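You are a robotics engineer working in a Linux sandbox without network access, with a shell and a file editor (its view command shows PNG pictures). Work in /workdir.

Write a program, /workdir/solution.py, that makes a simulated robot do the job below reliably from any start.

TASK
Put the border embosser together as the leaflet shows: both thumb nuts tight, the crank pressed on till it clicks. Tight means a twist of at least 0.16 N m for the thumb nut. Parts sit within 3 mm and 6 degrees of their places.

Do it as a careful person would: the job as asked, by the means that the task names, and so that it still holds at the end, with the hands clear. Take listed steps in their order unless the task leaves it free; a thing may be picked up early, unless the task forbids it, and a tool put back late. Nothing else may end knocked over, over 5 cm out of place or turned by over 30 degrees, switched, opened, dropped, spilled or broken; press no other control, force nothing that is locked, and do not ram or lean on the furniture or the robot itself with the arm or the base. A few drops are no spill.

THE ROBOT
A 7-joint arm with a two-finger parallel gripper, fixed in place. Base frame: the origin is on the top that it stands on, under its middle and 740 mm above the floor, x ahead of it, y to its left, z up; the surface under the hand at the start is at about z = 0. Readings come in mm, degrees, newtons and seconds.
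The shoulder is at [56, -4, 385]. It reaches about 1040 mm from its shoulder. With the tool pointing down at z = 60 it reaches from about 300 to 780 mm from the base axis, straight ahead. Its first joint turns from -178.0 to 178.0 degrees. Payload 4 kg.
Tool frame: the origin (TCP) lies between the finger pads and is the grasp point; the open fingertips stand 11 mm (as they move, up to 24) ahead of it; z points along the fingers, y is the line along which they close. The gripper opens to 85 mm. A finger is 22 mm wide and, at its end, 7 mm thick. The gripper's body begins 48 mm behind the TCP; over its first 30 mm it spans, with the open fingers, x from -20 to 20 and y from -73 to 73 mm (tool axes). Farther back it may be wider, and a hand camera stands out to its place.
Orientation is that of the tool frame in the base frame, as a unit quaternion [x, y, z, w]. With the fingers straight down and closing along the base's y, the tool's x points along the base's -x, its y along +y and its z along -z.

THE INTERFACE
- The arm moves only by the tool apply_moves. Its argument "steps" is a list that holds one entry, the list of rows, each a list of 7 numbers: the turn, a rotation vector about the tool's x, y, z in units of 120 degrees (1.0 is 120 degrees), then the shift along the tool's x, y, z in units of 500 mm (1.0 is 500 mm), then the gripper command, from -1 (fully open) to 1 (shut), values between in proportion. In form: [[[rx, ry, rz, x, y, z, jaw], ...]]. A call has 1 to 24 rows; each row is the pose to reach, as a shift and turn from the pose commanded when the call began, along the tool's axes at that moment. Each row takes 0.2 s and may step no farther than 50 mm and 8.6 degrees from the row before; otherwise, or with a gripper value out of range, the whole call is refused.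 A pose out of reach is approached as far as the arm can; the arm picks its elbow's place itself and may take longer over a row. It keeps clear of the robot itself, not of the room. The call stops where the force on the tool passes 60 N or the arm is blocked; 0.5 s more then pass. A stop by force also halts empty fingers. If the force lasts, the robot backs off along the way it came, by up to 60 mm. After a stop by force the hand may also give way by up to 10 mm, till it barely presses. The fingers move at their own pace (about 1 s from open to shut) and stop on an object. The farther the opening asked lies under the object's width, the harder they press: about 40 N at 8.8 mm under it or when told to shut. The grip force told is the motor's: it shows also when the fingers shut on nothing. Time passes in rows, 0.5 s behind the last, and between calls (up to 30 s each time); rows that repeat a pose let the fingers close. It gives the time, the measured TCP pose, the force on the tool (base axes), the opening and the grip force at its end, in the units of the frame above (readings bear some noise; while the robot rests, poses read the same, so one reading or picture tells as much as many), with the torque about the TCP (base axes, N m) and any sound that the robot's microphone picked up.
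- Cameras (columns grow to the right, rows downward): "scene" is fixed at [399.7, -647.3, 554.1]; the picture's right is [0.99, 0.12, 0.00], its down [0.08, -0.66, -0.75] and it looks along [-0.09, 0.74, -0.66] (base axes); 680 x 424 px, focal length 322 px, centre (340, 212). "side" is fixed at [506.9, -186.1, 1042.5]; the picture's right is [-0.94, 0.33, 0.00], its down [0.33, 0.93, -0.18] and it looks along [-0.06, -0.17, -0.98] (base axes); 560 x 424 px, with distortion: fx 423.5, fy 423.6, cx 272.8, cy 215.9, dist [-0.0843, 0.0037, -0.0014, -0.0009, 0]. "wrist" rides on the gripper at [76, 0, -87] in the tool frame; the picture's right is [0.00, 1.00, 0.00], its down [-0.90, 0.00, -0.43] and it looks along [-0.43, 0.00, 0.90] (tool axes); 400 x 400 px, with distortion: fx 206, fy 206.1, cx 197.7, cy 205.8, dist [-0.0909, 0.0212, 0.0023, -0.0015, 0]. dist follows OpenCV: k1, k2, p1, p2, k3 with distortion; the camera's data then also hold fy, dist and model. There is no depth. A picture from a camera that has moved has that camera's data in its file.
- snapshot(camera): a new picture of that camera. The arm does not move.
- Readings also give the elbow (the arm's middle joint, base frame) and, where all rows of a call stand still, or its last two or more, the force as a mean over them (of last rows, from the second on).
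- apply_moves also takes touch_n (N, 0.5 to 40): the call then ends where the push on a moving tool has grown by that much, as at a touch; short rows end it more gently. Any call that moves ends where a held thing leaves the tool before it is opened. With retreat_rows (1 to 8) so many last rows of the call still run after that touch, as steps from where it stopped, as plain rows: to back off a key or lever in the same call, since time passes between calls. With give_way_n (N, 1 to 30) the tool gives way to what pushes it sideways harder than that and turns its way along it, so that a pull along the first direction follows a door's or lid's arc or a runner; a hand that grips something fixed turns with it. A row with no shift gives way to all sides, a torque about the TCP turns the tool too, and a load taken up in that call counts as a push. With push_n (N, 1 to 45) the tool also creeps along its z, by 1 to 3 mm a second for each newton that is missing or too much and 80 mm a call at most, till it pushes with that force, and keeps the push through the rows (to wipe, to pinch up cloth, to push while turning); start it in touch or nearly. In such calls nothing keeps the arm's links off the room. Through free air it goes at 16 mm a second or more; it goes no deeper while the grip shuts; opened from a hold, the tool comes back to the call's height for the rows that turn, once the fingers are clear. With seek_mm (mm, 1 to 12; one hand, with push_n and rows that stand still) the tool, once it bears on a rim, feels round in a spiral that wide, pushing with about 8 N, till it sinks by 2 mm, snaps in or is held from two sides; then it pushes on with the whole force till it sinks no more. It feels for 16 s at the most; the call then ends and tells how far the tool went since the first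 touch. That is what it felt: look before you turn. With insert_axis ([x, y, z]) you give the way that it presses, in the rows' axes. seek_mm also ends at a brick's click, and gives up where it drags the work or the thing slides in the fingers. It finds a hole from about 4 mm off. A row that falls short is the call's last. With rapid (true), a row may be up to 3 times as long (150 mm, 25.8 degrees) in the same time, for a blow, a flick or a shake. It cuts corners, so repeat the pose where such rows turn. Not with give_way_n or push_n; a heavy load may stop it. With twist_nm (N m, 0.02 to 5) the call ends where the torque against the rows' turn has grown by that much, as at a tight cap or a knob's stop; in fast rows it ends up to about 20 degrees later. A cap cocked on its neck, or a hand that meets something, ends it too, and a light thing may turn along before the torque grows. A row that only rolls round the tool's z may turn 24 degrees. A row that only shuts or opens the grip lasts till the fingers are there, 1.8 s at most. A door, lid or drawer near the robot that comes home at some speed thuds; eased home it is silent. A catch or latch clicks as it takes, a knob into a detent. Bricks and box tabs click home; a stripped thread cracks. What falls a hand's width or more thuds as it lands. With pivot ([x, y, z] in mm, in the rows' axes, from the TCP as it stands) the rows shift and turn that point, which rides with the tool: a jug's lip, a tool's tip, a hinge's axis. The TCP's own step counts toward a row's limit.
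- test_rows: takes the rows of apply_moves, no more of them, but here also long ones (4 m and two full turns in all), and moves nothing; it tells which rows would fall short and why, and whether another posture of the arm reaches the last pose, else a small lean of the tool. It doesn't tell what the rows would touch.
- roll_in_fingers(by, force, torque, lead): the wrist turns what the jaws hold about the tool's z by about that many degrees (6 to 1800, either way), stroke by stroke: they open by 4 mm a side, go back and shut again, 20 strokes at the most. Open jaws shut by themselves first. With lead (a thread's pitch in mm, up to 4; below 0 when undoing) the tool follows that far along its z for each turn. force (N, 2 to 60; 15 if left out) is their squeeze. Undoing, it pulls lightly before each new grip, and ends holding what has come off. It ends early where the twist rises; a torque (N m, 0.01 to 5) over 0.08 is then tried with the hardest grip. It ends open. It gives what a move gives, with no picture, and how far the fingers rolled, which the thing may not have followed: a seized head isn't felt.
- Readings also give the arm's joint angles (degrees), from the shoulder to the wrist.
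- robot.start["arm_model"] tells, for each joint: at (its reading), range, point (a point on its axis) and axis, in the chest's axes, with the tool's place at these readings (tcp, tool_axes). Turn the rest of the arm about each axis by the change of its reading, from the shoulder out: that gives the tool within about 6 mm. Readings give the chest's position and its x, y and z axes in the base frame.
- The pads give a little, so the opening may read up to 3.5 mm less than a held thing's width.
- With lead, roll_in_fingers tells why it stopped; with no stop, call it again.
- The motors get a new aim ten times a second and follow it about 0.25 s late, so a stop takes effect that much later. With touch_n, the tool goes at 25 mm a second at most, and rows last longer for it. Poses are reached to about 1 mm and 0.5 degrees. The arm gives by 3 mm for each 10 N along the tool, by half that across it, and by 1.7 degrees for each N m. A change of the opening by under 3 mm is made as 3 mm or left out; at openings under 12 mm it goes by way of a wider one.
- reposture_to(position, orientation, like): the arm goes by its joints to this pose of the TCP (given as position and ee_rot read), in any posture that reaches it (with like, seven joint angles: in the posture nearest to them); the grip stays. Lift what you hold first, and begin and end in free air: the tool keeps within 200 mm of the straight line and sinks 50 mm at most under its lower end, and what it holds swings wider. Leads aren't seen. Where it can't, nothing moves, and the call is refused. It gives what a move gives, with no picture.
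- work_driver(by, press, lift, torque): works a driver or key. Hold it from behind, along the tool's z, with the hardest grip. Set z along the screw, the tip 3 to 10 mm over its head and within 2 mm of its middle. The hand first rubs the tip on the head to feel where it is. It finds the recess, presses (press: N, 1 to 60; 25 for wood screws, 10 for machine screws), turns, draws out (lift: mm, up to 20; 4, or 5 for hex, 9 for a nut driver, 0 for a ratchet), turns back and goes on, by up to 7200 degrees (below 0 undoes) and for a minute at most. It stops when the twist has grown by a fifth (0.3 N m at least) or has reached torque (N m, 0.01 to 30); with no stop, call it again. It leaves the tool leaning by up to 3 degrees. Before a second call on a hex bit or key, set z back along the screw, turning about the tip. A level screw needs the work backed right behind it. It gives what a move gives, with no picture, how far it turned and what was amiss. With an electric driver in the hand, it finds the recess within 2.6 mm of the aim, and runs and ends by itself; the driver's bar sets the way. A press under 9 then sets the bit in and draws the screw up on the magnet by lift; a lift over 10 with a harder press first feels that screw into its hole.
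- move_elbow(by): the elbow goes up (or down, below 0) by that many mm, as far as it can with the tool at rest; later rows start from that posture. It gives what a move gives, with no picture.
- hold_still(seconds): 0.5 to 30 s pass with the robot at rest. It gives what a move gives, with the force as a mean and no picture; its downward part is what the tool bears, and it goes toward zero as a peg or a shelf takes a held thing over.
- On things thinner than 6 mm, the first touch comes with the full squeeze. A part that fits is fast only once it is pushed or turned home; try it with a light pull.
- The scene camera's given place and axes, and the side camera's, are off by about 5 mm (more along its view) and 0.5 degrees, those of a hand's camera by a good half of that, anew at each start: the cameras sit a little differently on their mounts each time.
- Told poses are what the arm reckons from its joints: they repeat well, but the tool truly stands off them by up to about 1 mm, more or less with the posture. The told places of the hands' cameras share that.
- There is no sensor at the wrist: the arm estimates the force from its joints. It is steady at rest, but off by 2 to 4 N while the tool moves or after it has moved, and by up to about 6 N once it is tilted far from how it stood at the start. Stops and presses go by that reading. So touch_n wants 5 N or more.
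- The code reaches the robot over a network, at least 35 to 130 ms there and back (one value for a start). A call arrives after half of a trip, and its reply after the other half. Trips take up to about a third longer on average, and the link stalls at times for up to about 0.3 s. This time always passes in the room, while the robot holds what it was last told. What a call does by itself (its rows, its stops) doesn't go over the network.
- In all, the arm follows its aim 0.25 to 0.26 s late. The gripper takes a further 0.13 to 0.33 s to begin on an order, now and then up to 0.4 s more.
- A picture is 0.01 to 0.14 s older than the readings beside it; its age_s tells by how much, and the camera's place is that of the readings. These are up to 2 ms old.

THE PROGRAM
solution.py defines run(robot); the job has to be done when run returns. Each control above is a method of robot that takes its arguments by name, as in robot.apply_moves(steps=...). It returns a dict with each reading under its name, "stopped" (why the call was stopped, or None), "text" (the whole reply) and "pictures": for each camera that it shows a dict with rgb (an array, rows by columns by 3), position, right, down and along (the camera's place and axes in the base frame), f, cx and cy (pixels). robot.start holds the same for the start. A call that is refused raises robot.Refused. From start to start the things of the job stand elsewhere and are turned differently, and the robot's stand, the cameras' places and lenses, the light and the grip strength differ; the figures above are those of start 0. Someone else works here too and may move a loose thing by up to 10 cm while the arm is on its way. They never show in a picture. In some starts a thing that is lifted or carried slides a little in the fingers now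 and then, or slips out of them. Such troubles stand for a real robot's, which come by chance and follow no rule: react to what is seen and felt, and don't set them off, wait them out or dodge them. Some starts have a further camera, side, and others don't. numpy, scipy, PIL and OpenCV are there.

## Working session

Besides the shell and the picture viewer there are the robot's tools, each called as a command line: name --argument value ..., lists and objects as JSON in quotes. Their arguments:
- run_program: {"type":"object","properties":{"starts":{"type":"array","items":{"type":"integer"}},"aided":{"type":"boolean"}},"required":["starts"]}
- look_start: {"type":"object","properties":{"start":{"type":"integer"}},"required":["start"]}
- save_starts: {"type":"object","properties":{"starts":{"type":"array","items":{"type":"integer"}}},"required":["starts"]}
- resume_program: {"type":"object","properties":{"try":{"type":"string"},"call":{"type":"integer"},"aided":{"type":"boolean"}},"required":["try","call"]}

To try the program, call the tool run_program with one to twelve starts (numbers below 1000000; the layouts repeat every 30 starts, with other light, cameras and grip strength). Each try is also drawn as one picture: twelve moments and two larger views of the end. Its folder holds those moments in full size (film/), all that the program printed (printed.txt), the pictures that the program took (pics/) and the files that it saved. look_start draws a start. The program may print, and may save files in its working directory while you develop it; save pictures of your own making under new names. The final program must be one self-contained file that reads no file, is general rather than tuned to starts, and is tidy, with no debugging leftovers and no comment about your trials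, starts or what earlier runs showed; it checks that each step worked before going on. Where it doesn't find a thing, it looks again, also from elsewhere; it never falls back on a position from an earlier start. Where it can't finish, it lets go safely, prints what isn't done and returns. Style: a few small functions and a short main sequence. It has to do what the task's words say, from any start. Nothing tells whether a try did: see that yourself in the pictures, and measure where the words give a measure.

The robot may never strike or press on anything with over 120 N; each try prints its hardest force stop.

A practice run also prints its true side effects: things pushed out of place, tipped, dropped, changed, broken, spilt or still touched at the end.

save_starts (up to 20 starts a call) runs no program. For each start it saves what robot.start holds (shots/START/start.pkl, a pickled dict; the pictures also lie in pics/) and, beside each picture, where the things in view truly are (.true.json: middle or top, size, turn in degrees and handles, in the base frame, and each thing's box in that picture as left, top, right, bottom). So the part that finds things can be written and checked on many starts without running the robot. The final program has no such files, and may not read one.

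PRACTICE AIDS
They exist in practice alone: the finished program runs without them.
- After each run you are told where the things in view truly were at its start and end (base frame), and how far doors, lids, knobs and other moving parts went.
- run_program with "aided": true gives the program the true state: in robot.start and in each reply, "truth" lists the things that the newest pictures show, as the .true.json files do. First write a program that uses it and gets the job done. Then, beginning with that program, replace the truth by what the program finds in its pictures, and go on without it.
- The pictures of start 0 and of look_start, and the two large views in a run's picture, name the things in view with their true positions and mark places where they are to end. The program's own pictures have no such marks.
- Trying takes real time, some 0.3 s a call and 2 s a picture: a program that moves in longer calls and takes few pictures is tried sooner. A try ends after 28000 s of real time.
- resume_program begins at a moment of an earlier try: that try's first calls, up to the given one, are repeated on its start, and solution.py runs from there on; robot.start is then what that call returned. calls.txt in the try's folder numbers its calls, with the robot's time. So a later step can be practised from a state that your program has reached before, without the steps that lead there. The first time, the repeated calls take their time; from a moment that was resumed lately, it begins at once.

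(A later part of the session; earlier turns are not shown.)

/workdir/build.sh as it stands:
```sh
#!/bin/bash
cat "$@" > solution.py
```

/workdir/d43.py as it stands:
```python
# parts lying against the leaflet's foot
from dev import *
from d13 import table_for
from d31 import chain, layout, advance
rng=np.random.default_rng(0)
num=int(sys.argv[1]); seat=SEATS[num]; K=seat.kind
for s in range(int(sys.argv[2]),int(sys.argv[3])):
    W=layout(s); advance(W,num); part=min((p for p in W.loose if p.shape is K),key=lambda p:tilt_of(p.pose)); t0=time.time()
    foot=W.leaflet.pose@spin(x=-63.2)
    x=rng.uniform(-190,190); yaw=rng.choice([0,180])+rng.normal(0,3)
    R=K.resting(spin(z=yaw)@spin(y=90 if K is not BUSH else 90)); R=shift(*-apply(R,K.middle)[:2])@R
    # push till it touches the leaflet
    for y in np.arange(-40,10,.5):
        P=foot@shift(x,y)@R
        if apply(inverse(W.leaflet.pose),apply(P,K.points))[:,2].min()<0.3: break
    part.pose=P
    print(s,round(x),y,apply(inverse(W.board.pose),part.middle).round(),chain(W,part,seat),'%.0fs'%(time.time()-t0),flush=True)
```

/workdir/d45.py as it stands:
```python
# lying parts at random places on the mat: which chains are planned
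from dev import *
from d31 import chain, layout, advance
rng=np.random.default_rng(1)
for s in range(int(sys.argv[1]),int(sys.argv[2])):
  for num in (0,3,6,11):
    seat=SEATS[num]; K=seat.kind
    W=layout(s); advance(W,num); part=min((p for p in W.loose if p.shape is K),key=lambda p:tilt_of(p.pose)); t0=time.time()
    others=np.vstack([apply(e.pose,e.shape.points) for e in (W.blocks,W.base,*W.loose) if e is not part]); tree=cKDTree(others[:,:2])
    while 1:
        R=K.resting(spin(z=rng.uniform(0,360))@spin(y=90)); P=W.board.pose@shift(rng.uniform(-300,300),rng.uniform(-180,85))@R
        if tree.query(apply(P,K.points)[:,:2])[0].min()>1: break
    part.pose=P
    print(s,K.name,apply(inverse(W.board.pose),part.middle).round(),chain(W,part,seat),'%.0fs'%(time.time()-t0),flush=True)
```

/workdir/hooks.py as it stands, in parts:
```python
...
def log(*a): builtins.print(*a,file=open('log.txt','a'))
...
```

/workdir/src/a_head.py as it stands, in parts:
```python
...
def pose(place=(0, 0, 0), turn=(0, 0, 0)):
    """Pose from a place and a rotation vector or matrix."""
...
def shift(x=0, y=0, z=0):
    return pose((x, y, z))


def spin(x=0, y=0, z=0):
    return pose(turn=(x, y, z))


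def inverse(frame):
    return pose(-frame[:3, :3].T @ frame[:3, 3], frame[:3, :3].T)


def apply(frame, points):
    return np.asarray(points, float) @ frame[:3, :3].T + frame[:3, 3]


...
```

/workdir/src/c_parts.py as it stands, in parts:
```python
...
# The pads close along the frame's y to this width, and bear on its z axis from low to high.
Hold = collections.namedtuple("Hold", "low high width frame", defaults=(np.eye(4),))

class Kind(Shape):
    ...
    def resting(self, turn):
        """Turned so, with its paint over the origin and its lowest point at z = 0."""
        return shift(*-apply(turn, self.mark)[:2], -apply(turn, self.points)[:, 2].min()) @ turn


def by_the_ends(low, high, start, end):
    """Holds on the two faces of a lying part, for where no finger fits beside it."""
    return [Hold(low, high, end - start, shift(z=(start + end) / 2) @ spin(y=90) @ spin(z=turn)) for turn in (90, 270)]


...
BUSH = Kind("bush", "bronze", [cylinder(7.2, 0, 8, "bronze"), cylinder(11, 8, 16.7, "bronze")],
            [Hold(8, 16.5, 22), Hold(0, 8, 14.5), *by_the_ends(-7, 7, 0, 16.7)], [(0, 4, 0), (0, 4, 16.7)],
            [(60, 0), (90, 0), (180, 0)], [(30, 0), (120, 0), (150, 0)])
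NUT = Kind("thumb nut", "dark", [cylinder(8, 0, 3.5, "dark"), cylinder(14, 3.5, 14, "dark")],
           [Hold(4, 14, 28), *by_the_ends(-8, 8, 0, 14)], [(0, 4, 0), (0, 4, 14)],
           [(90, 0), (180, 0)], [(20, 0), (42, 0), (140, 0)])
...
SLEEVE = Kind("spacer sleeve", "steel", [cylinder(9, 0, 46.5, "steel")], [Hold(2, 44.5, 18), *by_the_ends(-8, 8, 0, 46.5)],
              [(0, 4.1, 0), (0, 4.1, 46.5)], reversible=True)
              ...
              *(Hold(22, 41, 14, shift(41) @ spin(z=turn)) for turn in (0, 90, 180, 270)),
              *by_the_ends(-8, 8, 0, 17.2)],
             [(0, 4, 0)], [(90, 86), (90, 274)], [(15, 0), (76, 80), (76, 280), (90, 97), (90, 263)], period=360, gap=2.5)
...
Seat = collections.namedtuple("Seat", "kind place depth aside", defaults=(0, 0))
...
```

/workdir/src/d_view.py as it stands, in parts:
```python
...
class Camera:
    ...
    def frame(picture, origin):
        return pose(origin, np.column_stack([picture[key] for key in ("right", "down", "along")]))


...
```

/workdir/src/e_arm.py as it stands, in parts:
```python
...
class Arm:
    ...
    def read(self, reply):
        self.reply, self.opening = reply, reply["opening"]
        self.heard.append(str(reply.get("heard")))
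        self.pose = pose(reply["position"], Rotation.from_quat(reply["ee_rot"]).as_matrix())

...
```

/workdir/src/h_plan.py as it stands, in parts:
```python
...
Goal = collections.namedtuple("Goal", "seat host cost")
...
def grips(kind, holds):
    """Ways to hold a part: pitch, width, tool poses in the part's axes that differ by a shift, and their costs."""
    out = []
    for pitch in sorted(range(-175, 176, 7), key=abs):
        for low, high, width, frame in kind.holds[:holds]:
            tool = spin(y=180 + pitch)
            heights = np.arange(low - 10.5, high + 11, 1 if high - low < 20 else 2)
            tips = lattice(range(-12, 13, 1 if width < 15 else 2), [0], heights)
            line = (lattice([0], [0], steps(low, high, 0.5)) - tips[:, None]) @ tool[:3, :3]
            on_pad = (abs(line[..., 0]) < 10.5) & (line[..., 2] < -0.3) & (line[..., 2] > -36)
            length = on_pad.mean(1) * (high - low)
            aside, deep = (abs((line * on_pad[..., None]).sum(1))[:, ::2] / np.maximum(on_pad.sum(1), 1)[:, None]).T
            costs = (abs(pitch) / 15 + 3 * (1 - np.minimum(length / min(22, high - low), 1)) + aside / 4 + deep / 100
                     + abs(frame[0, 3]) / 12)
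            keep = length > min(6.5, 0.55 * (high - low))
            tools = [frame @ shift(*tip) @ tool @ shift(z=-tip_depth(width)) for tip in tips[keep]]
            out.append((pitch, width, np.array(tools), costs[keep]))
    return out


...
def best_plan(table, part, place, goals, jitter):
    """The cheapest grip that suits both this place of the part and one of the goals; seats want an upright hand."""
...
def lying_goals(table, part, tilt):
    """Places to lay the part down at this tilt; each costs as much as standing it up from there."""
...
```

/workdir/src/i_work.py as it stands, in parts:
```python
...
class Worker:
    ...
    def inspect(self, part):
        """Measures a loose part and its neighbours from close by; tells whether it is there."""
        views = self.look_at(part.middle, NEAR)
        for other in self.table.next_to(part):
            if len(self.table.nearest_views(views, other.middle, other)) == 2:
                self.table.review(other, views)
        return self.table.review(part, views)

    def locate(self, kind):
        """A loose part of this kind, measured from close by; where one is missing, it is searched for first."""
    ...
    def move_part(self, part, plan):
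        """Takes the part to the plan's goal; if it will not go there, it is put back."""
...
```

```bash
cat /tmp/a1 /tmp/a2 | grep "L[0-9]\|NONE\|LOOP\|Error"; cat /tmp/a1 /tmp/a2 | wc -l
```

```text
0 brass roller [161. -36.  15.]  L0/0 w35.0; U41/49 w30; D0/0 w30; 22s
0 thumb nut [-9. 80. 14.]  L0/0 w14 g4.5; U41/49 w28; D0/0 w28; 44s
1 bush [134. -36.  11.]  L0/0 w16.7; U41/49 w22; D0/0 w22; 27s
1 thumb nut [68. 63. 14.]  L13/13 w28 g4.5; U41/49 w28; D0/0 w28; 38s
2 bush [191.   0.  11.]  L0/0 w16.7; U41/49 w22; D0/0 w22; 32s
2 brass roller [232. -62.  15.]  L0/0 w35.0; U41/49 w30; D0/0 w30; 20s
4 bush [-193.  -74.   11.]  L0/0 w16.7; U41/49 w22; D0/0 w22; 31s
5 bush [-222.  -79.   11.]  L0/0 w16.7; U41/49 w22; D0/0 w22; 31s
5 thumb nut [58. 63. 14.]  L6/6 w28; U41/49 w28; D0/0 w28; 38s
6 bush [   1. -159.   11.]  L0/0 w16.7; U41/49 w22; D0/0 w22; 29s
6 brass roller [-181. -144.   15.]  L0/0 w35.0; U41/49 w30; D0/0 w30; 25s
7 bush [-226.   15.   11.]  L16/6 w22 g4.5; U41/49 w22; D0/0 w22; 31s
7 thumb nut [ 85. -79.  14.]  L0/0 w14; U48/42 w28; D0/0 w28; 37s
8 thumb nut [-143.   45.   14.]  L20/20 w28; U48/42 w28; D0/0 w28; 41s
10 bush [277. -37.  11.]  L15/0 w16.7 g2.5; U41/49 w22; D0/0 w22; 26s
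10 brass roller [-213.   68.   15.]  L0/0 w35.0; U41/49 w30; D0/0 w30; 22s
11 brass roller [-151. -115.   15.]  L0/0 w35.0; U41/49 w30; D0/0 w30; 24s
12 thumb nut [-219.  -73.   14.]  L0/0 w14; U41/49 w28; D0/0 w28; 34s
13 bush [-9. 79. 11.]  L0/0 w16.7; U41/49 w22; D0/0 w22; 24s
13 thumb nut [-230.  -15.   14.]  L0/0 w14; U48/42 w28; D0/0 w28; 38s
14 bush [68. 64. 11.]  L13/13 w22; U41/49 w22; D0/0 w22; 30s
14 brass roller [-297.    0.   15.]  L0/0 w35.0; U41/49 w30; D0/0 w30; 25s
15 bush [103.  63.  11.]  L0/0 w16.7; U41/49 w22; D0/0 w22; 32s
16 bush [-222.  -79.   11.]  L0/0 w16.7; U41/49 w22; D0/0 w22; 29s
16 thumb nut [-172. -145.   14.]  L0/0 w14; U41/49 w28; D0/0 w28; 39s
17 thumb nut [ 85. -79.  14.]  L0/0 w14; U41/49 w28; D0/0 w28; 38s
18 bush [ 284. -104.   11.]  L0/0 w16.7 g2.5; U48/42 w22; D0/0 w22; 28s
18 thumb nut [-167.  -31.   14.]  L0/0 w14; U48/42 w28; D0/0 w28; 44s
19 bush [176. -20.  11.]  L0/0 w16.7; U41/49 w22; D0/0 w22; 33s
20 bush [-189.   -1.   11.]  L0/0 w16.7 g4.5; U48/42 w22; D0/0 w22; 31s
20 brass roller [-213.   68.   15.]  L0/0 w35.0; U41/49 w30; D0/0 w30; 26s
96
```

```bash
cd /workdir && python3 - <<'E'
def sub(f,old,new):
    s=open(f).read(); assert s.count(old)==1,old
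    open(f,'w').write(s.replace(old,new))
f='src/c_parts.py'
sub(f,'''"low high width frame", defaults=(np.eye(4),))''','''"low high width frame cost", defaults=(np.eye(4), 0))''')
sub(f,'''def by_the_ends(low, high, start, end):
    """Holds on the two faces of a lying part, for where no finger fits beside it."""
    return [Hold(low, high, end - start, shift(z=(start + end) / 2) @ spin(y=90) @ spin(z=turn)) for turn in (90, 270)]
''','''def by_the_ends(low, high, start, end, cost=10):
    """Holds on the two faces of a lying part, for where no finger fits beside it."""
    across = shift(z=(start + end) / 2) @ spin(y=90)
    return [Hold(low, high, end - start, across @ spin(z=turn), cost) for turn in (90, 270)]
''')
sub(f,'''*by_the_ends(-8, 8, 0, 17.2)]''','''*by_the_ends(-8, 8, 0, 17.2, cost=0)]''')
f='src/h_plan.py'
sub(f,'''for low, high, width, frame in kind.holds[:holds]:''','''for low, high, width, frame, cost in kind.holds[:holds]:''')
sub(f,'''+ abs(frame[0, 3]) / 12)''','''+ abs(frame[0, 3]) / 12 + cost)''')
E
export OMP_NUM_THREADS=1; (python3 d45.py 0 5 > /tmp/a1 2>&1) & (python3 d43.py 3 0 4; python3 d43.py 6 0 3;  python3 d43.py 11 0 2; python3 d43.py 0 0 2 ) > /tmp/a2 2>&1; wait; cat /tmp/a1 | grep "L[0-9]\|NONE\|LOOP\|Error"; cat /tmp/a2
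```

```text
0 brass roller [161. -36.  15.]  L20/20 w30; U41/49 w30; D0/0 w30; 26s
0 thumb nut [-9. 80. 14.]  L13/13 w28; U41/49 w28; D0/0 w28; 54s
1 bush [134. -36.  11.]  L13/13 w22; U41/49 w22; D0/0 w22; 32s
1 thumb nut [68. 63. 14.]  L13/13 w28 g4.5; U41/49 w28; D0/0 w28; 42s
2 bush [191.   0.  11.]  L0/0 w16.7; U41/49 w22; D0/0 w22; 34s
2 brass roller [232. -62.  15.]  L0/0 w35.0; U41/49 w30; D0/0 w30; 22s
4 bush [-193.  -74.   11.]  L20/20 w22; U34/56 w22; D0/0 w22; 34s
0 52 -10.0 [ 52. 160.   7.]  L0/0 w35.0; U41/49 w30; D0/0 w30; 27s
1 -184 -10.0 [-158.  217.    7.]  L30/0 w35.0; U41/49 w30; D0/0 w30; 23s
2 157 -10.5 [209. 168.   7.]  L30/0 w35.0; U41/49 w30; D0/0 w30; 19s
3 17 -10.0 [-38. 132.   7.]  L0/0 w35.0; U41/49 w30; D0/0 w30; 22s
0 52 -6.5 [ 52. 164.   1.]  L0/0 w46.5; U41/49 w18; D0/0 w18; 51s
1 -184 -6.5 [-157.  220.    1.]  L30/0 w46.5; U41/49 w18; D0/0 w18; 49s
2 157 -7.0 [209. 171.   1.]  L30/0 w46.5 g4.5; U48/42 w18; D0/0 w18; 40s
0 52 -9.0 [ 52. 161.   6.]  L0/0 w14; U48/42 w28; D0/0 w28; 48s
1 -184 -9.0 [-158.  218.    6.]  L30/0 w14; U41/49 w28; D0/0 w28; 42s
0 52 -7.0 [ 52. 163.   3.]  L0/0 w16.7; U41/49 w22; D0/0 w22; 30s
1 -184 -7.0 [-157.  220.    3.]  L30/0 w16.7; U41/49 w22; D0/0 w22; 27s
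```

```bash
cd /workdir && cat > stage_ends.py <<'E'

_assemble=assemble
def assemble(worker):
    t=worker.table
    for kind,x in ((SLEEVE,-120),(NUT,0),(BUSH,120)):
        try:
            part=worker.locate(kind)
            plan=best_plan(t,part,part.pose,lying_goals(t,part,90),lambda:0); worker.move_part(part,plan)
            if not worker.inspect(part): log('HARNESS lost',kind.name); continue
            foot=t.leaflet.pose@spin(x=-63.2); goals=[]
            for yaw in (0,180):
                R=kind.resting(spin(z=yaw)@spin(y=90)); R=shift(*-apply(R,kind.middle)[:2])@R
                for y in np.arange(-40,10,.5):
                    P=foot@shift(x,y,1.5)@R
                    if apply(inverse(t.leaflet.pose),apply(P,kind.points))[:,2].min()<3: break
                goals.append(Goal(Seat(kind,inverse(t.board.pose)@P),t.board,0))
            plan=best_plan(t,part,part.pose,goals,lambda:0)
            if not plan: log('HARNESS no plan',kind.name); continue
            log('HARNESS to the leaflet',kind.name,plan.width)
            worker.move_part(part,plan); worker.inspect(part)
        except Failed as e: log('HARNESS failed',e)
    log('HARNESS done')
    _assemble(worker)
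E
./build.sh src/[a-w]_*.py hooks.py stage_ends.py
```

```text
(no output)
```

run_program --starts '[210,213,216,219]' --aided true

```text
start 210: the program ran to its end; ended at 2705 s after 1733 calls; force stops 0; side effects: none; picture: runs/037_start210/film.png
truly, at the start (base frame, mm): bronze bush middle [141.0, -310.0, 16.0], turned -147.0 degrees; bronze bush middle [607.0, -410.0, 16.0], turned -167.0 degrees; bronze bush middle [445.0, -409.0, 16.0], turned -147.0 degrees; bronze bush middle [639.0, -341.0, 16.0], turned -96.0 degrees; brass pattern roller middle [272.0, -204.0, 51.0], turned -15.0 degrees; rubber roller middle [623.0, -160.0, 42.0], turned 50.0 degrees; strip guide middle [220.0, -190.0, 34.0], turned -20.0 degrees; spacer sleeve middle [225.0, -270.0, 31.0], turned 0.0 degrees; strip guide middle [730.0, -190.0, 34.0], turned 20.0 degrees; spacer sleeve middle [725.0, -270.0, 31.0], turned 0.0 degrees; bridge plate middle [475.0, -332.0, 22.0], turned 0.0 degrees; thumb nut middle [360.0, -312.0, 15.0], turned 50.0 degrees; thumb nut middle [789.0, -374.0, 15.0], turned 32.0 degrees; hand crank middle [208.0, -322.0, 17.0], turned -3.0 degrees; border embosser board middle [475.0, -280.0, 13.0], turned 0.0 degrees; embosser base middle [475.0, -230.0, 50.0], turned 0.0 degrees
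truly, at the end (base frame, mm): bronze bush middle [490.0, -231.0, 25.0], turned -102.0 degrees; bronze bush middle [491.0, -231.0, 79.0], turned 177.0 degrees; bronze bush middle [460.0, -231.0, 25.0], turned -116.0 degrees; bronze bush middle [460.0, -231.0, 79.0], turned -96.0 degrees; brass pattern roller middle [491.0, -231.0, 60.0], turned 15.0 degrees; rubber roller middle [460.0, -231.0, 51.0], turned 37.0 degrees; strip guide middle [474.0, -202.0, 42.0], turned -180.0 degrees; spacer sleeve middle [536.0, -230.0, 47.0], turned -20.0 degrees; strip guide middle [475.0, -260.0, 42.0], turned 1.0 degrees; spacer sleeve middle [413.0, -232.0, 47.0], turned -15.0 degrees; bridge plate middle [475.0, -231.0, 74.0], turned 0.0 degrees; thumb nut middle [413.0, -231.0, 85.0], turned -58.0 degrees; thumb nut middle [537.0, -231.0, 85.0], turned -122.0 degrees; hand crank middle [510.0, -231.0, 113.0], turned 0.0 degrees; embosser base middle [475.0, -231.0, 50.0], turned 0.0 degrees; border embosser board middle [475.0, -280.0, 13.0], turned 0.0 degrees

start 213: the program ran to its end; ended at 3029 s after 1962 calls; force stops 0; side effects: none; picture: runs/037_start213/film.png
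truly, at the start (base frame, mm): bronze bush middle [694.0, 403.0, 16.0], turned -44.0 degrees; bronze bush middle [549.0, 345.0, 16.0], turned -51.0 degrees; bronze bush middle [655.0, 446.0, 16.0], turned 91.0 degrees; bronze bush middle [319.0, 441.0, 16.0], turned -22.0 degrees; brass pattern roller middle [527.0, 181.0, 51.0], turned -142.0 degrees; rubber roller middle [265.0, 204.0, 42.0], turned 165.0 degrees; strip guide middle [680.0, 240.0, 34.0], turned 160.0 degrees; spacer sleeve middle [675.0, 320.0, 31.0], turned -180.0 degrees; strip guide middle [170.0, 240.0, 34.0], turned -160.0 degrees; spacer sleeve middle [175.0, 320.0, 31.0], turned -180.0 degrees; bridge plate middle [425.0, 382.0, 22.0], turned -180.0 degrees; thumb nut middle [749.0, 280.0, 15.0], turned -39.0 degrees; thumb nut middle [101.0, 351.0, 15.0], turned 124.0 degrees; hand crank middle [263.0, 426.0, 17.0], turned -79.0 degrees; embosser base middle [425.0, 280.0, 50.0], turned -180.0 degrees; border embosser board middle [425.0, 330.0, 13.0], turned -180.0 degrees
truly, at the end (base frame, mm): bronze bush middle [441.0, 281.0, 79.0], turned -43.0 degrees; bronze bush middle [441.0, 280.0, 25.0], turned -51.0 degrees; bronze bush middle [410.0, 280.0, 25.0], turned 76.0 degrees; bronze bush middle [411.0, 281.0, 79.0], turned -28.0 degrees; brass pattern roller middle [411.0, 280.0, 60.0], turned -142.0 degrees; rubber roller middle [441.0, 280.0, 51.0], turned 150.0 degrees; strip guide middle [425.0, 251.0, 42.0], turned -179.0 degrees; spacer sleeve middle [363.0, 280.0, 47.0], turned -55.0 degrees; strip guide middle [425.0, 310.0, 42.0], turned -180.0 degrees; spacer sleeve middle [487.0, 281.0, 47.0], turned 135.0 degrees; bridge plate middle [426.0, 280.0, 74.0], turned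 180.0 degrees; thumb nut middle [487.0, 280.0, 85.0], turned -154.0 degrees; thumb nut middle [363.0, 280.0, 85.0], turned 160.0 degrees; hand crank middle [391.0, 280.0, 113.0], turned -179.0 degrees; embosser base middle [425.0, 280.0, 50.0], turned 180.0 degrees; border embosser board middle [425.0, 330.0, 13.0], turned 180.0 degrees

start 216: the program ran to its end; ended at 2726 s after 1682 calls; force stops 0; side effects: none; picture: runs/037_start216/film.png
truly, at the start (base frame, mm): bronze bush middle [519.0, 245.0, 10.0], turned 155.0 degrees; bronze bush middle [386.0, 98.0, 16.0], turned 97.0 degrees; bronze bush middle [590.0, -27.0, 16.0], turned -126.0 degrees; bronze bush middle [404.0, 281.0, 16.0], turned -116.0 degrees; brass pattern roller middle [517.0, -148.0, 51.0], turned 155.0 degrees; rubber roller middle [325.0, 77.0, 43.0], turned -84.0 degrees; strip guide middle [615.0, -205.0, 34.0], turned 115.0 degrees; spacer sleeve middle [668.0, -145.0, 31.0], turned 135.0 degrees; strip guide middle [255.0, 156.0, 34.0], turned 155.0 degrees; spacer sleeve middle [315.0, 209.0, 31.0], turned 135.0 degrees; bridge plate middle [535.0, 76.0, 22.0], turned 135.0 degrees; thumb nut middle [532.0, 190.0, 15.0], turned -143.0 degrees; thumb nut middle [462.0, 218.0, 15.0], turned -122.0 degrees; hand crank middle [334.0, 308.0, 17.0], turned 51.0 degrees; embosser base middle [463.0, 4.0, 50.0], turned 135.0 degrees; border embosser board middle [499.0, 39.0, 13.0], turned 135.0 degrees
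truly, at the end (base frame, mm): bronze bush middle [475.0, -7.0, 79.0], turned 122.0 degrees; bronze bush middle [474.0, -7.0, 25.0], turned 97.0 degrees; bronze bush middle [453.0, 14.0, 79.0], turned -132.0 degrees; bronze bush middle [452.0, 14.0, 25.0], turned -176.0 degrees; brass pattern roller middle [453.0, 14.0, 60.0], turned 139.0 degrees; rubber roller middle [475.0, -7.0, 51.0], turned -42.0 degrees; strip guide middle [443.0, -17.0, 42.0], turned 135.0 degrees; spacer sleeve middle [419.0, 47.0, 47.0], turned -83.0 degrees; strip guide middle [484.0, 24.0, 42.0], turned 135.0 degrees; spacer sleeve middle [507.0, -40.0, 47.0], turned 84.0 degrees; bridge plate middle [464.0, 3.0, 74.0], turned 135.0 degrees; thumb nut middle [419.0, 47.0, 85.0], turned 68.0 degrees; thumb nut middle [507.0, -40.0, 85.0], turned 74.0 degrees; hand crank middle [439.0, 28.0, 113.0], turned 136.0 degrees; embosser base middle [463.0, 4.0, 50.0], turned 135.0 degrees; border embosser board middle [499.0, 39.0, 13.0], turned 135.0 degrees

start 219: the program ran to its end; ended at 2425 s after 1520 calls; force stops 0; side effects: none; picture: runs/037_start219/film.png
truly, at the start (base frame, mm): bronze bush middle [378.0, -734.0, 16.0], turned -105.0 degrees; bronze bush middle [329.0, -162.0, 16.0], turned 84.0 degrees; bronze bush middle [246.0, -573.0, 16.0], turned -18.0 degrees; bronze bush middle [229.0, -245.0, 16.0], turned -60.0 degrees; brass pattern roller middle [149.0, -601.0, 51.0], turned 59.0 degrees; rubber roller middle [177.0, -298.0, 42.0], turned -118.0 degrees; strip guide middle [190.0, -680.0, 34.0], turned 70.0 degrees; spacer sleeve middle [270.0, -675.0, 31.0], turned 90.0 degrees; strip guide middle [190.0, -170.0, 34.0], turned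 110.0 degrees; spacer sleeve middle [270.0, -175.0, 31.0], turned 90.0 degrees; bridge plate middle [332.0, -425.0, 22.0], turned 90.0 degrees; thumb nut middle [436.0, -476.0, 12.0], turned 179.0 degrees; thumb nut middle [407.0, -139.0, 15.0], turned 109.0 degrees; hand crank middle [347.0, -606.0, 17.0], turned 146.0 degrees; border embosser board middle [280.0, -425.0, 13.0], turned 90.0 degrees
truly, at the end (base frame, mm): bronze bush middle [230.0, -411.0, 79.0], turned -84.0 degrees; bronze bush middle [230.0, -441.0, 25.0], turned 39.0 degrees; bronze bush middle [230.0, -410.0, 25.0], turned -48.0 degrees; bronze bush middle [230.0, -441.0, 79.0], turned -89.0 degrees; brass pattern roller middle [230.0, -411.0, 60.0], turned 59.0 degrees; rubber roller middle [230.0, -441.0, 51.0], turned -118.0 degrees; strip guide middle [259.0, -425.0, 42.0], turned 90.0 degrees; spacer sleeve middle [230.0, -363.0, 47.0], turned 154.0 degrees; strip guide middle [201.0, -425.0, 42.0], turned -90.0 degrees; spacer sleeve middle [230.0, -487.0, 47.0], turned 60.0 degrees; bridge plate middle [230.0, -426.0, 74.0], turned 90.0 degrees; thumb nut middle [230.0, -487.0, 85.0], turned -31.0 degrees; thumb nut middle [230.0, -363.0, 85.0], turned -73.0 degrees; hand crank middle [231.0, -391.0, 113.0], turned 89.0 degrees; embosser base middle [230.0, -425.0, 50.0], turned 90.0 degrees; border embosser board middle [280.0, -425.0, 13.0], turned 90.0 degrees
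```

```bash
cd /workdir && cp old/solution_034.py solution.py; for r in runs/037_*; do echo "=== $r"; grep -a "HARNESS\|FAILED\|NO PLAN\|plan stage\|REFUSED\|leant\|Traceback\|lower False" $r/log.txt | cut -c1-135; done
```

```text
=== runs/037_start210
HARNESS to the leaflet spacer sleeve 46.5
HARNESS to the leaflet thumb nut 14
HARNESS to the leaflet bush 16.7
HARNESS done
  plan stage [-137.  -179.2   10.5] t90 cost 16.3 w46.5 tip [-4.5 -2.  23.2] lean 15/0 gaps 7/7
  plan stage [-290. -160.   -0.] t0 cost 8.2 w18 tip [ 0.   0.  11.5] lean 41/49 gaps 7/7
  plan stage [-145.1 -153.2   12.5] t90 cost 14.8 w16.7 tip [-5.5  0.   8.3] lean 15/0 gaps 7/7
  plan stage [ -90. -150.   -0.] t0 cost 7.7 w22 tip [-2.   0.  10.5] lean 41/49 gaps 7/7
  plan stage [-173.7 -154.1   15.5] t90 cost 15.4 w14 tip [-8.5  0.   7. ] lean 0/0 gaps 4.5/7
  plan stage [-160. -160.   -0.] t0 cost 7.6 w28 tip [-4.   0.  10.5] lean 41/49 gaps 7/7
  plan stage [  -0.5 -176.     0. ] t0 cost 13.2 w14 tip [41.   4.  23.5] lean 48/42 gaps 7/7
=== runs/037_start213
HARNESS to the leaflet spacer sleeve 46.5
HARNESS to the leaflet thumb nut 14
HARNESS to the leaflet bush 16.7
HARNESS done
  plan stage [127.2 -79.4  10.5] t90 cost 16.3 w46.5 tip [-3.5  0.  23.2] lean 15/0 gaps 7/7
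  plan stage [ 230. -160.    0.] t0 cost 8.6 w18 tip [ 0.   0.  11.5] lean 41/49 gaps 7/7
  plan stage [144.6 -53.   12.5] t90 cost 15.4 w16.7 tip [-7.5 -6.   8.3] lean 0/0 gaps 7/7
  plan stage [ 300. -160.    0.] t0 cost 6.4 w22 tip [-2.   0.  10.5] lean 41/49 gaps 7/7
  plan stage [143.9 -54.2  15.5] t90 cost 15.0 w14 tip [-8.5 -3.   7. ] lean 0/0 gaps 7/7
  plan stage [ 300. -160.    0.] t0 cost 6.9 w28 tip [-2.   0.   9.5] lean 48/42 gaps 7/7
  plan stage [  35.  -140.5    0. ] t0 cost 20.3 w14 tip [41.   1.  31.5] lean 27/63 gaps 7/7
=== runs/037_start216
HARNESS to the leaflet spacer sleeve 46.5
HARNESS to the leaflet thumb nut 14
HARNESS to the leaflet bush 16.7
  #265 FAILED in travel: the bush has left the fingers; pos [510.7 -71.4 130.3] op 8.0
HARNESS failed the bush has left the fingers
HARNESS done
  plan stage [-250.   60.   -0.] t0 cost 14.4 w18 tip [ 2.   0.  11.5] lean 31/63 gaps 2.5/7
  #751 FAILED in pick: the spacer sleeve is no longer there; pos [ 509.4 -206.1  126.5] op 85.2
  plan stage [-271.4   50.9   10.4] t90 cost 13.6 w18 tip [ 2.   0.  19.5] lean 15/1 gaps 2.5/7
  plan stage [-160.  -50.   -0.] t0 cost 10.0 w18 tip [-2.   0.   9.5] lean 48/42 gaps 7/7
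  plan stage [ 230. -160.   -0.] t0 cost 2.6 w22 tip [-2.   0.   8.5] lean 32/28 gaps 7/7
  plan stage [-152.6  -42.1   12.5] t90 cost 16.2 w14.5 tip [-3.   0.  -4.5] lean 15/15 gaps 4.5/7
  #1078 FAILED in pick: the fingers did not close on the bush; pos [531.7 -85.3  39.3] op 4.8
  plan stage [-104.1  -94.1   12.5] t90 cost 10.3 w22 tip [-4.   0.  11.5] lean 13/13 gaps 4.5/7
  plan stage [-110. -100.   -0.] t0 cost 9.3 w22 tip [-2.   0.  11.5] lean 27/63 gaps 7/7
  plan stage [ 117.  -150.2   15.5] t90 cost 15.1 w14 tip [-8.5 -2.   7. ] lean 0/0 gaps 7/7
  plan stage [ 110. -150.   -0.] t0 cost 8.4 w28 tip [-2.   0.   9.5] lean 48/42 gaps 7/7
  plan stage [  -0.5 -150.     0. ] t0 cost 14.8 w14 tip [41.   3.  25.5] lean 41/49 gaps 7/7
=== runs/037_start219
HARNESS to the leaflet spacer sleeve 46.5
HARNESS to the leaflet thumb nut 14
HARNESS to the leaflet bush 16.7
HARNESS done
  #532 FAILED in pick: the fingers did not close on the bush; pos [ 229.2 -244.6   41.3] op 12.8
  plan stage [ 165.9 -168.5   10.5] t90 cost 17.2 w46.5 tip [-0.5  0.  23.2] lean 15/0 gaps 7/7
  plan stage [ 120. -160.   -0.] t0 cost 8.6 w18 tip [2.  0.  9.5] lean 48/42 gaps 7/7
  plan stage [116.3 -94.6  12.5] t90 cost 15.8 w16.7 tip [-4.5  0.   8.3] lean 30/0 gaps 7/7
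  plan stage [  90. -160.   -0.] t0 cost 6.5 w22 tip [-2.   0.  10.5] lean 41/49 gaps 7/7
  plan stage [107.5 -93.4  15.5] t90 cost 14.8 w14 tip [-8.5  0.   7. ] lean 0/0 gaps 7/7
  plan stage [  90. -160.   -0.] t0 cost 8.4 w28 tip [-2.   0.   9.5] lean 48/42 gaps 7/7
  plan stage [  -0.5 -150.     0. ] t0 cost 15.0 w14 tip [41.   4.  23.5] lean 48/42 gaps 7/7
```

```bash
cd /workdir && ./build.sh src/[a-w]_*.py && cp solution.py old/solution_038.py && rm -rf old/src_038 && cp -r src old/src_038 && md5sum solution.py && wc -l solution.py && python3 -m py_compile solution.py && diff old/solution_034.py solution.py; grep -n "open(\|pickle\|truth\|import os\|print(" solution.py; awk 'length>130' solution.py | wc -l
```

```text
8144528a7545646a5a43a95d40fbff97  solution.py
1576 solution.py
263c263
< Hold = collections.namedtuple("Hold", "low high width frame", defaults=(np.eye(4),))
---
> Hold = collections.namedtuple("Hold", "low high width frame cost", defaults=(np.eye(4), 0))
288a289,294
> def by_the_ends(low, high, start, end, cost=10):
>     """Holds on the two faces of a lying part, for where no finger fits beside it."""
>     across = shift(z=(start + end) / 2) @ spin(y=90)
>     return [Hold(low, high, end - start, across @ spin(z=turn), cost) for turn in (90, 270)]
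> 
> 
291,292c297,298
<     return Kind(name, paint, pieces, [Hold(18, 50, 30)], leans=[(tilt, 0) for tilt in tilts],
<                 reversible=length == 68, gap=2.5)
---
>     return Kind(name, paint, pieces, [Hold(18, 50, 30), *by_the_ends(5, 14.5, 16.5, 51.5)],
>                 leans=[(tilt, 0) for tilt in tilts], reversible=length == 68, gap=2.5)
296c302
<             [Hold(8, 16.5, 22), Hold(0, 8, 14.5)], [(0, 4, 0), (0, 4, 16.7)],
---
>             [Hold(8, 16.5, 22), Hold(0, 8, 14.5), *by_the_ends(-7, 7, 0, 16.7)], [(0, 4, 0), (0, 4, 16.7)],
298,299c304,306
< NUT = Kind("thumb nut", "dark", [cylinder(8, 0, 3.5, "dark"), cylinder(14, 3.5, 14, "dark")], [Hold(4, 14, 28)],
<            [(0, 4, 0), (0, 4, 14)], [(90, 0), (180, 0)], [(20, 0), (42, 0), (140, 0)])
---
> NUT = Kind("thumb nut", "dark", [cylinder(8, 0, 3.5, "dark"), cylinder(14, 3.5, 14, "dark")],
>            [Hold(4, 14, 28), *by_the_ends(-8, 8, 0, 14)], [(0, 4, 0), (0, 4, 14)],
>            [(90, 0), (180, 0)], [(20, 0), (42, 0), (140, 0)])
305c312
< SLEEVE = Kind("spacer sleeve", "steel", [cylinder(9, 0, 46.5, "steel")], [Hold(2, 44.5, 18)],
---
> SLEEVE = Kind("spacer sleeve", "steel", [cylinder(9, 0, 46.5, "steel")], [Hold(2, 44.5, 18), *by_the_ends(-8, 8, 0, 46.5)],
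315c322
<               *(Hold(-8, 8, 17.2, shift(z=8.6) @ spin(y=90) @ spin(z=turn)) for turn in (90, 270))],
---
>               *by_the_ends(-8, 8, 0, 17.2, cost=0)],
888a896,901
> def right_way_round(view, base):
>     """The base looks much the same from both sides; the board under it tells them apart."""
>     view.expect([])
>     return search(LAID_OUT, [view], [base, base @ spin(z=180)], np.zeros((1, 3)))[0]
> 
> 
1084c1097
<         for low, high, width, frame in kind.holds[:holds]:
---
>         for low, high, width, frame, cost in kind.holds[:holds]:
1093c1106
<                      + abs(frame[0, 3]) / 12)
---
>                      + abs(frame[0, 3]) / 12 + cost)
1283c1296
<                 self.table = Table(narrow_down(BASE, [view], frame, (50, 12), (12, 4)))
---
>                 self.table = Table(right_way_round(view, narrow_down(BASE, [view], frame, (50, 12), (12, 4))))
1574:        print("The embosser is not finished:", error)
0
```

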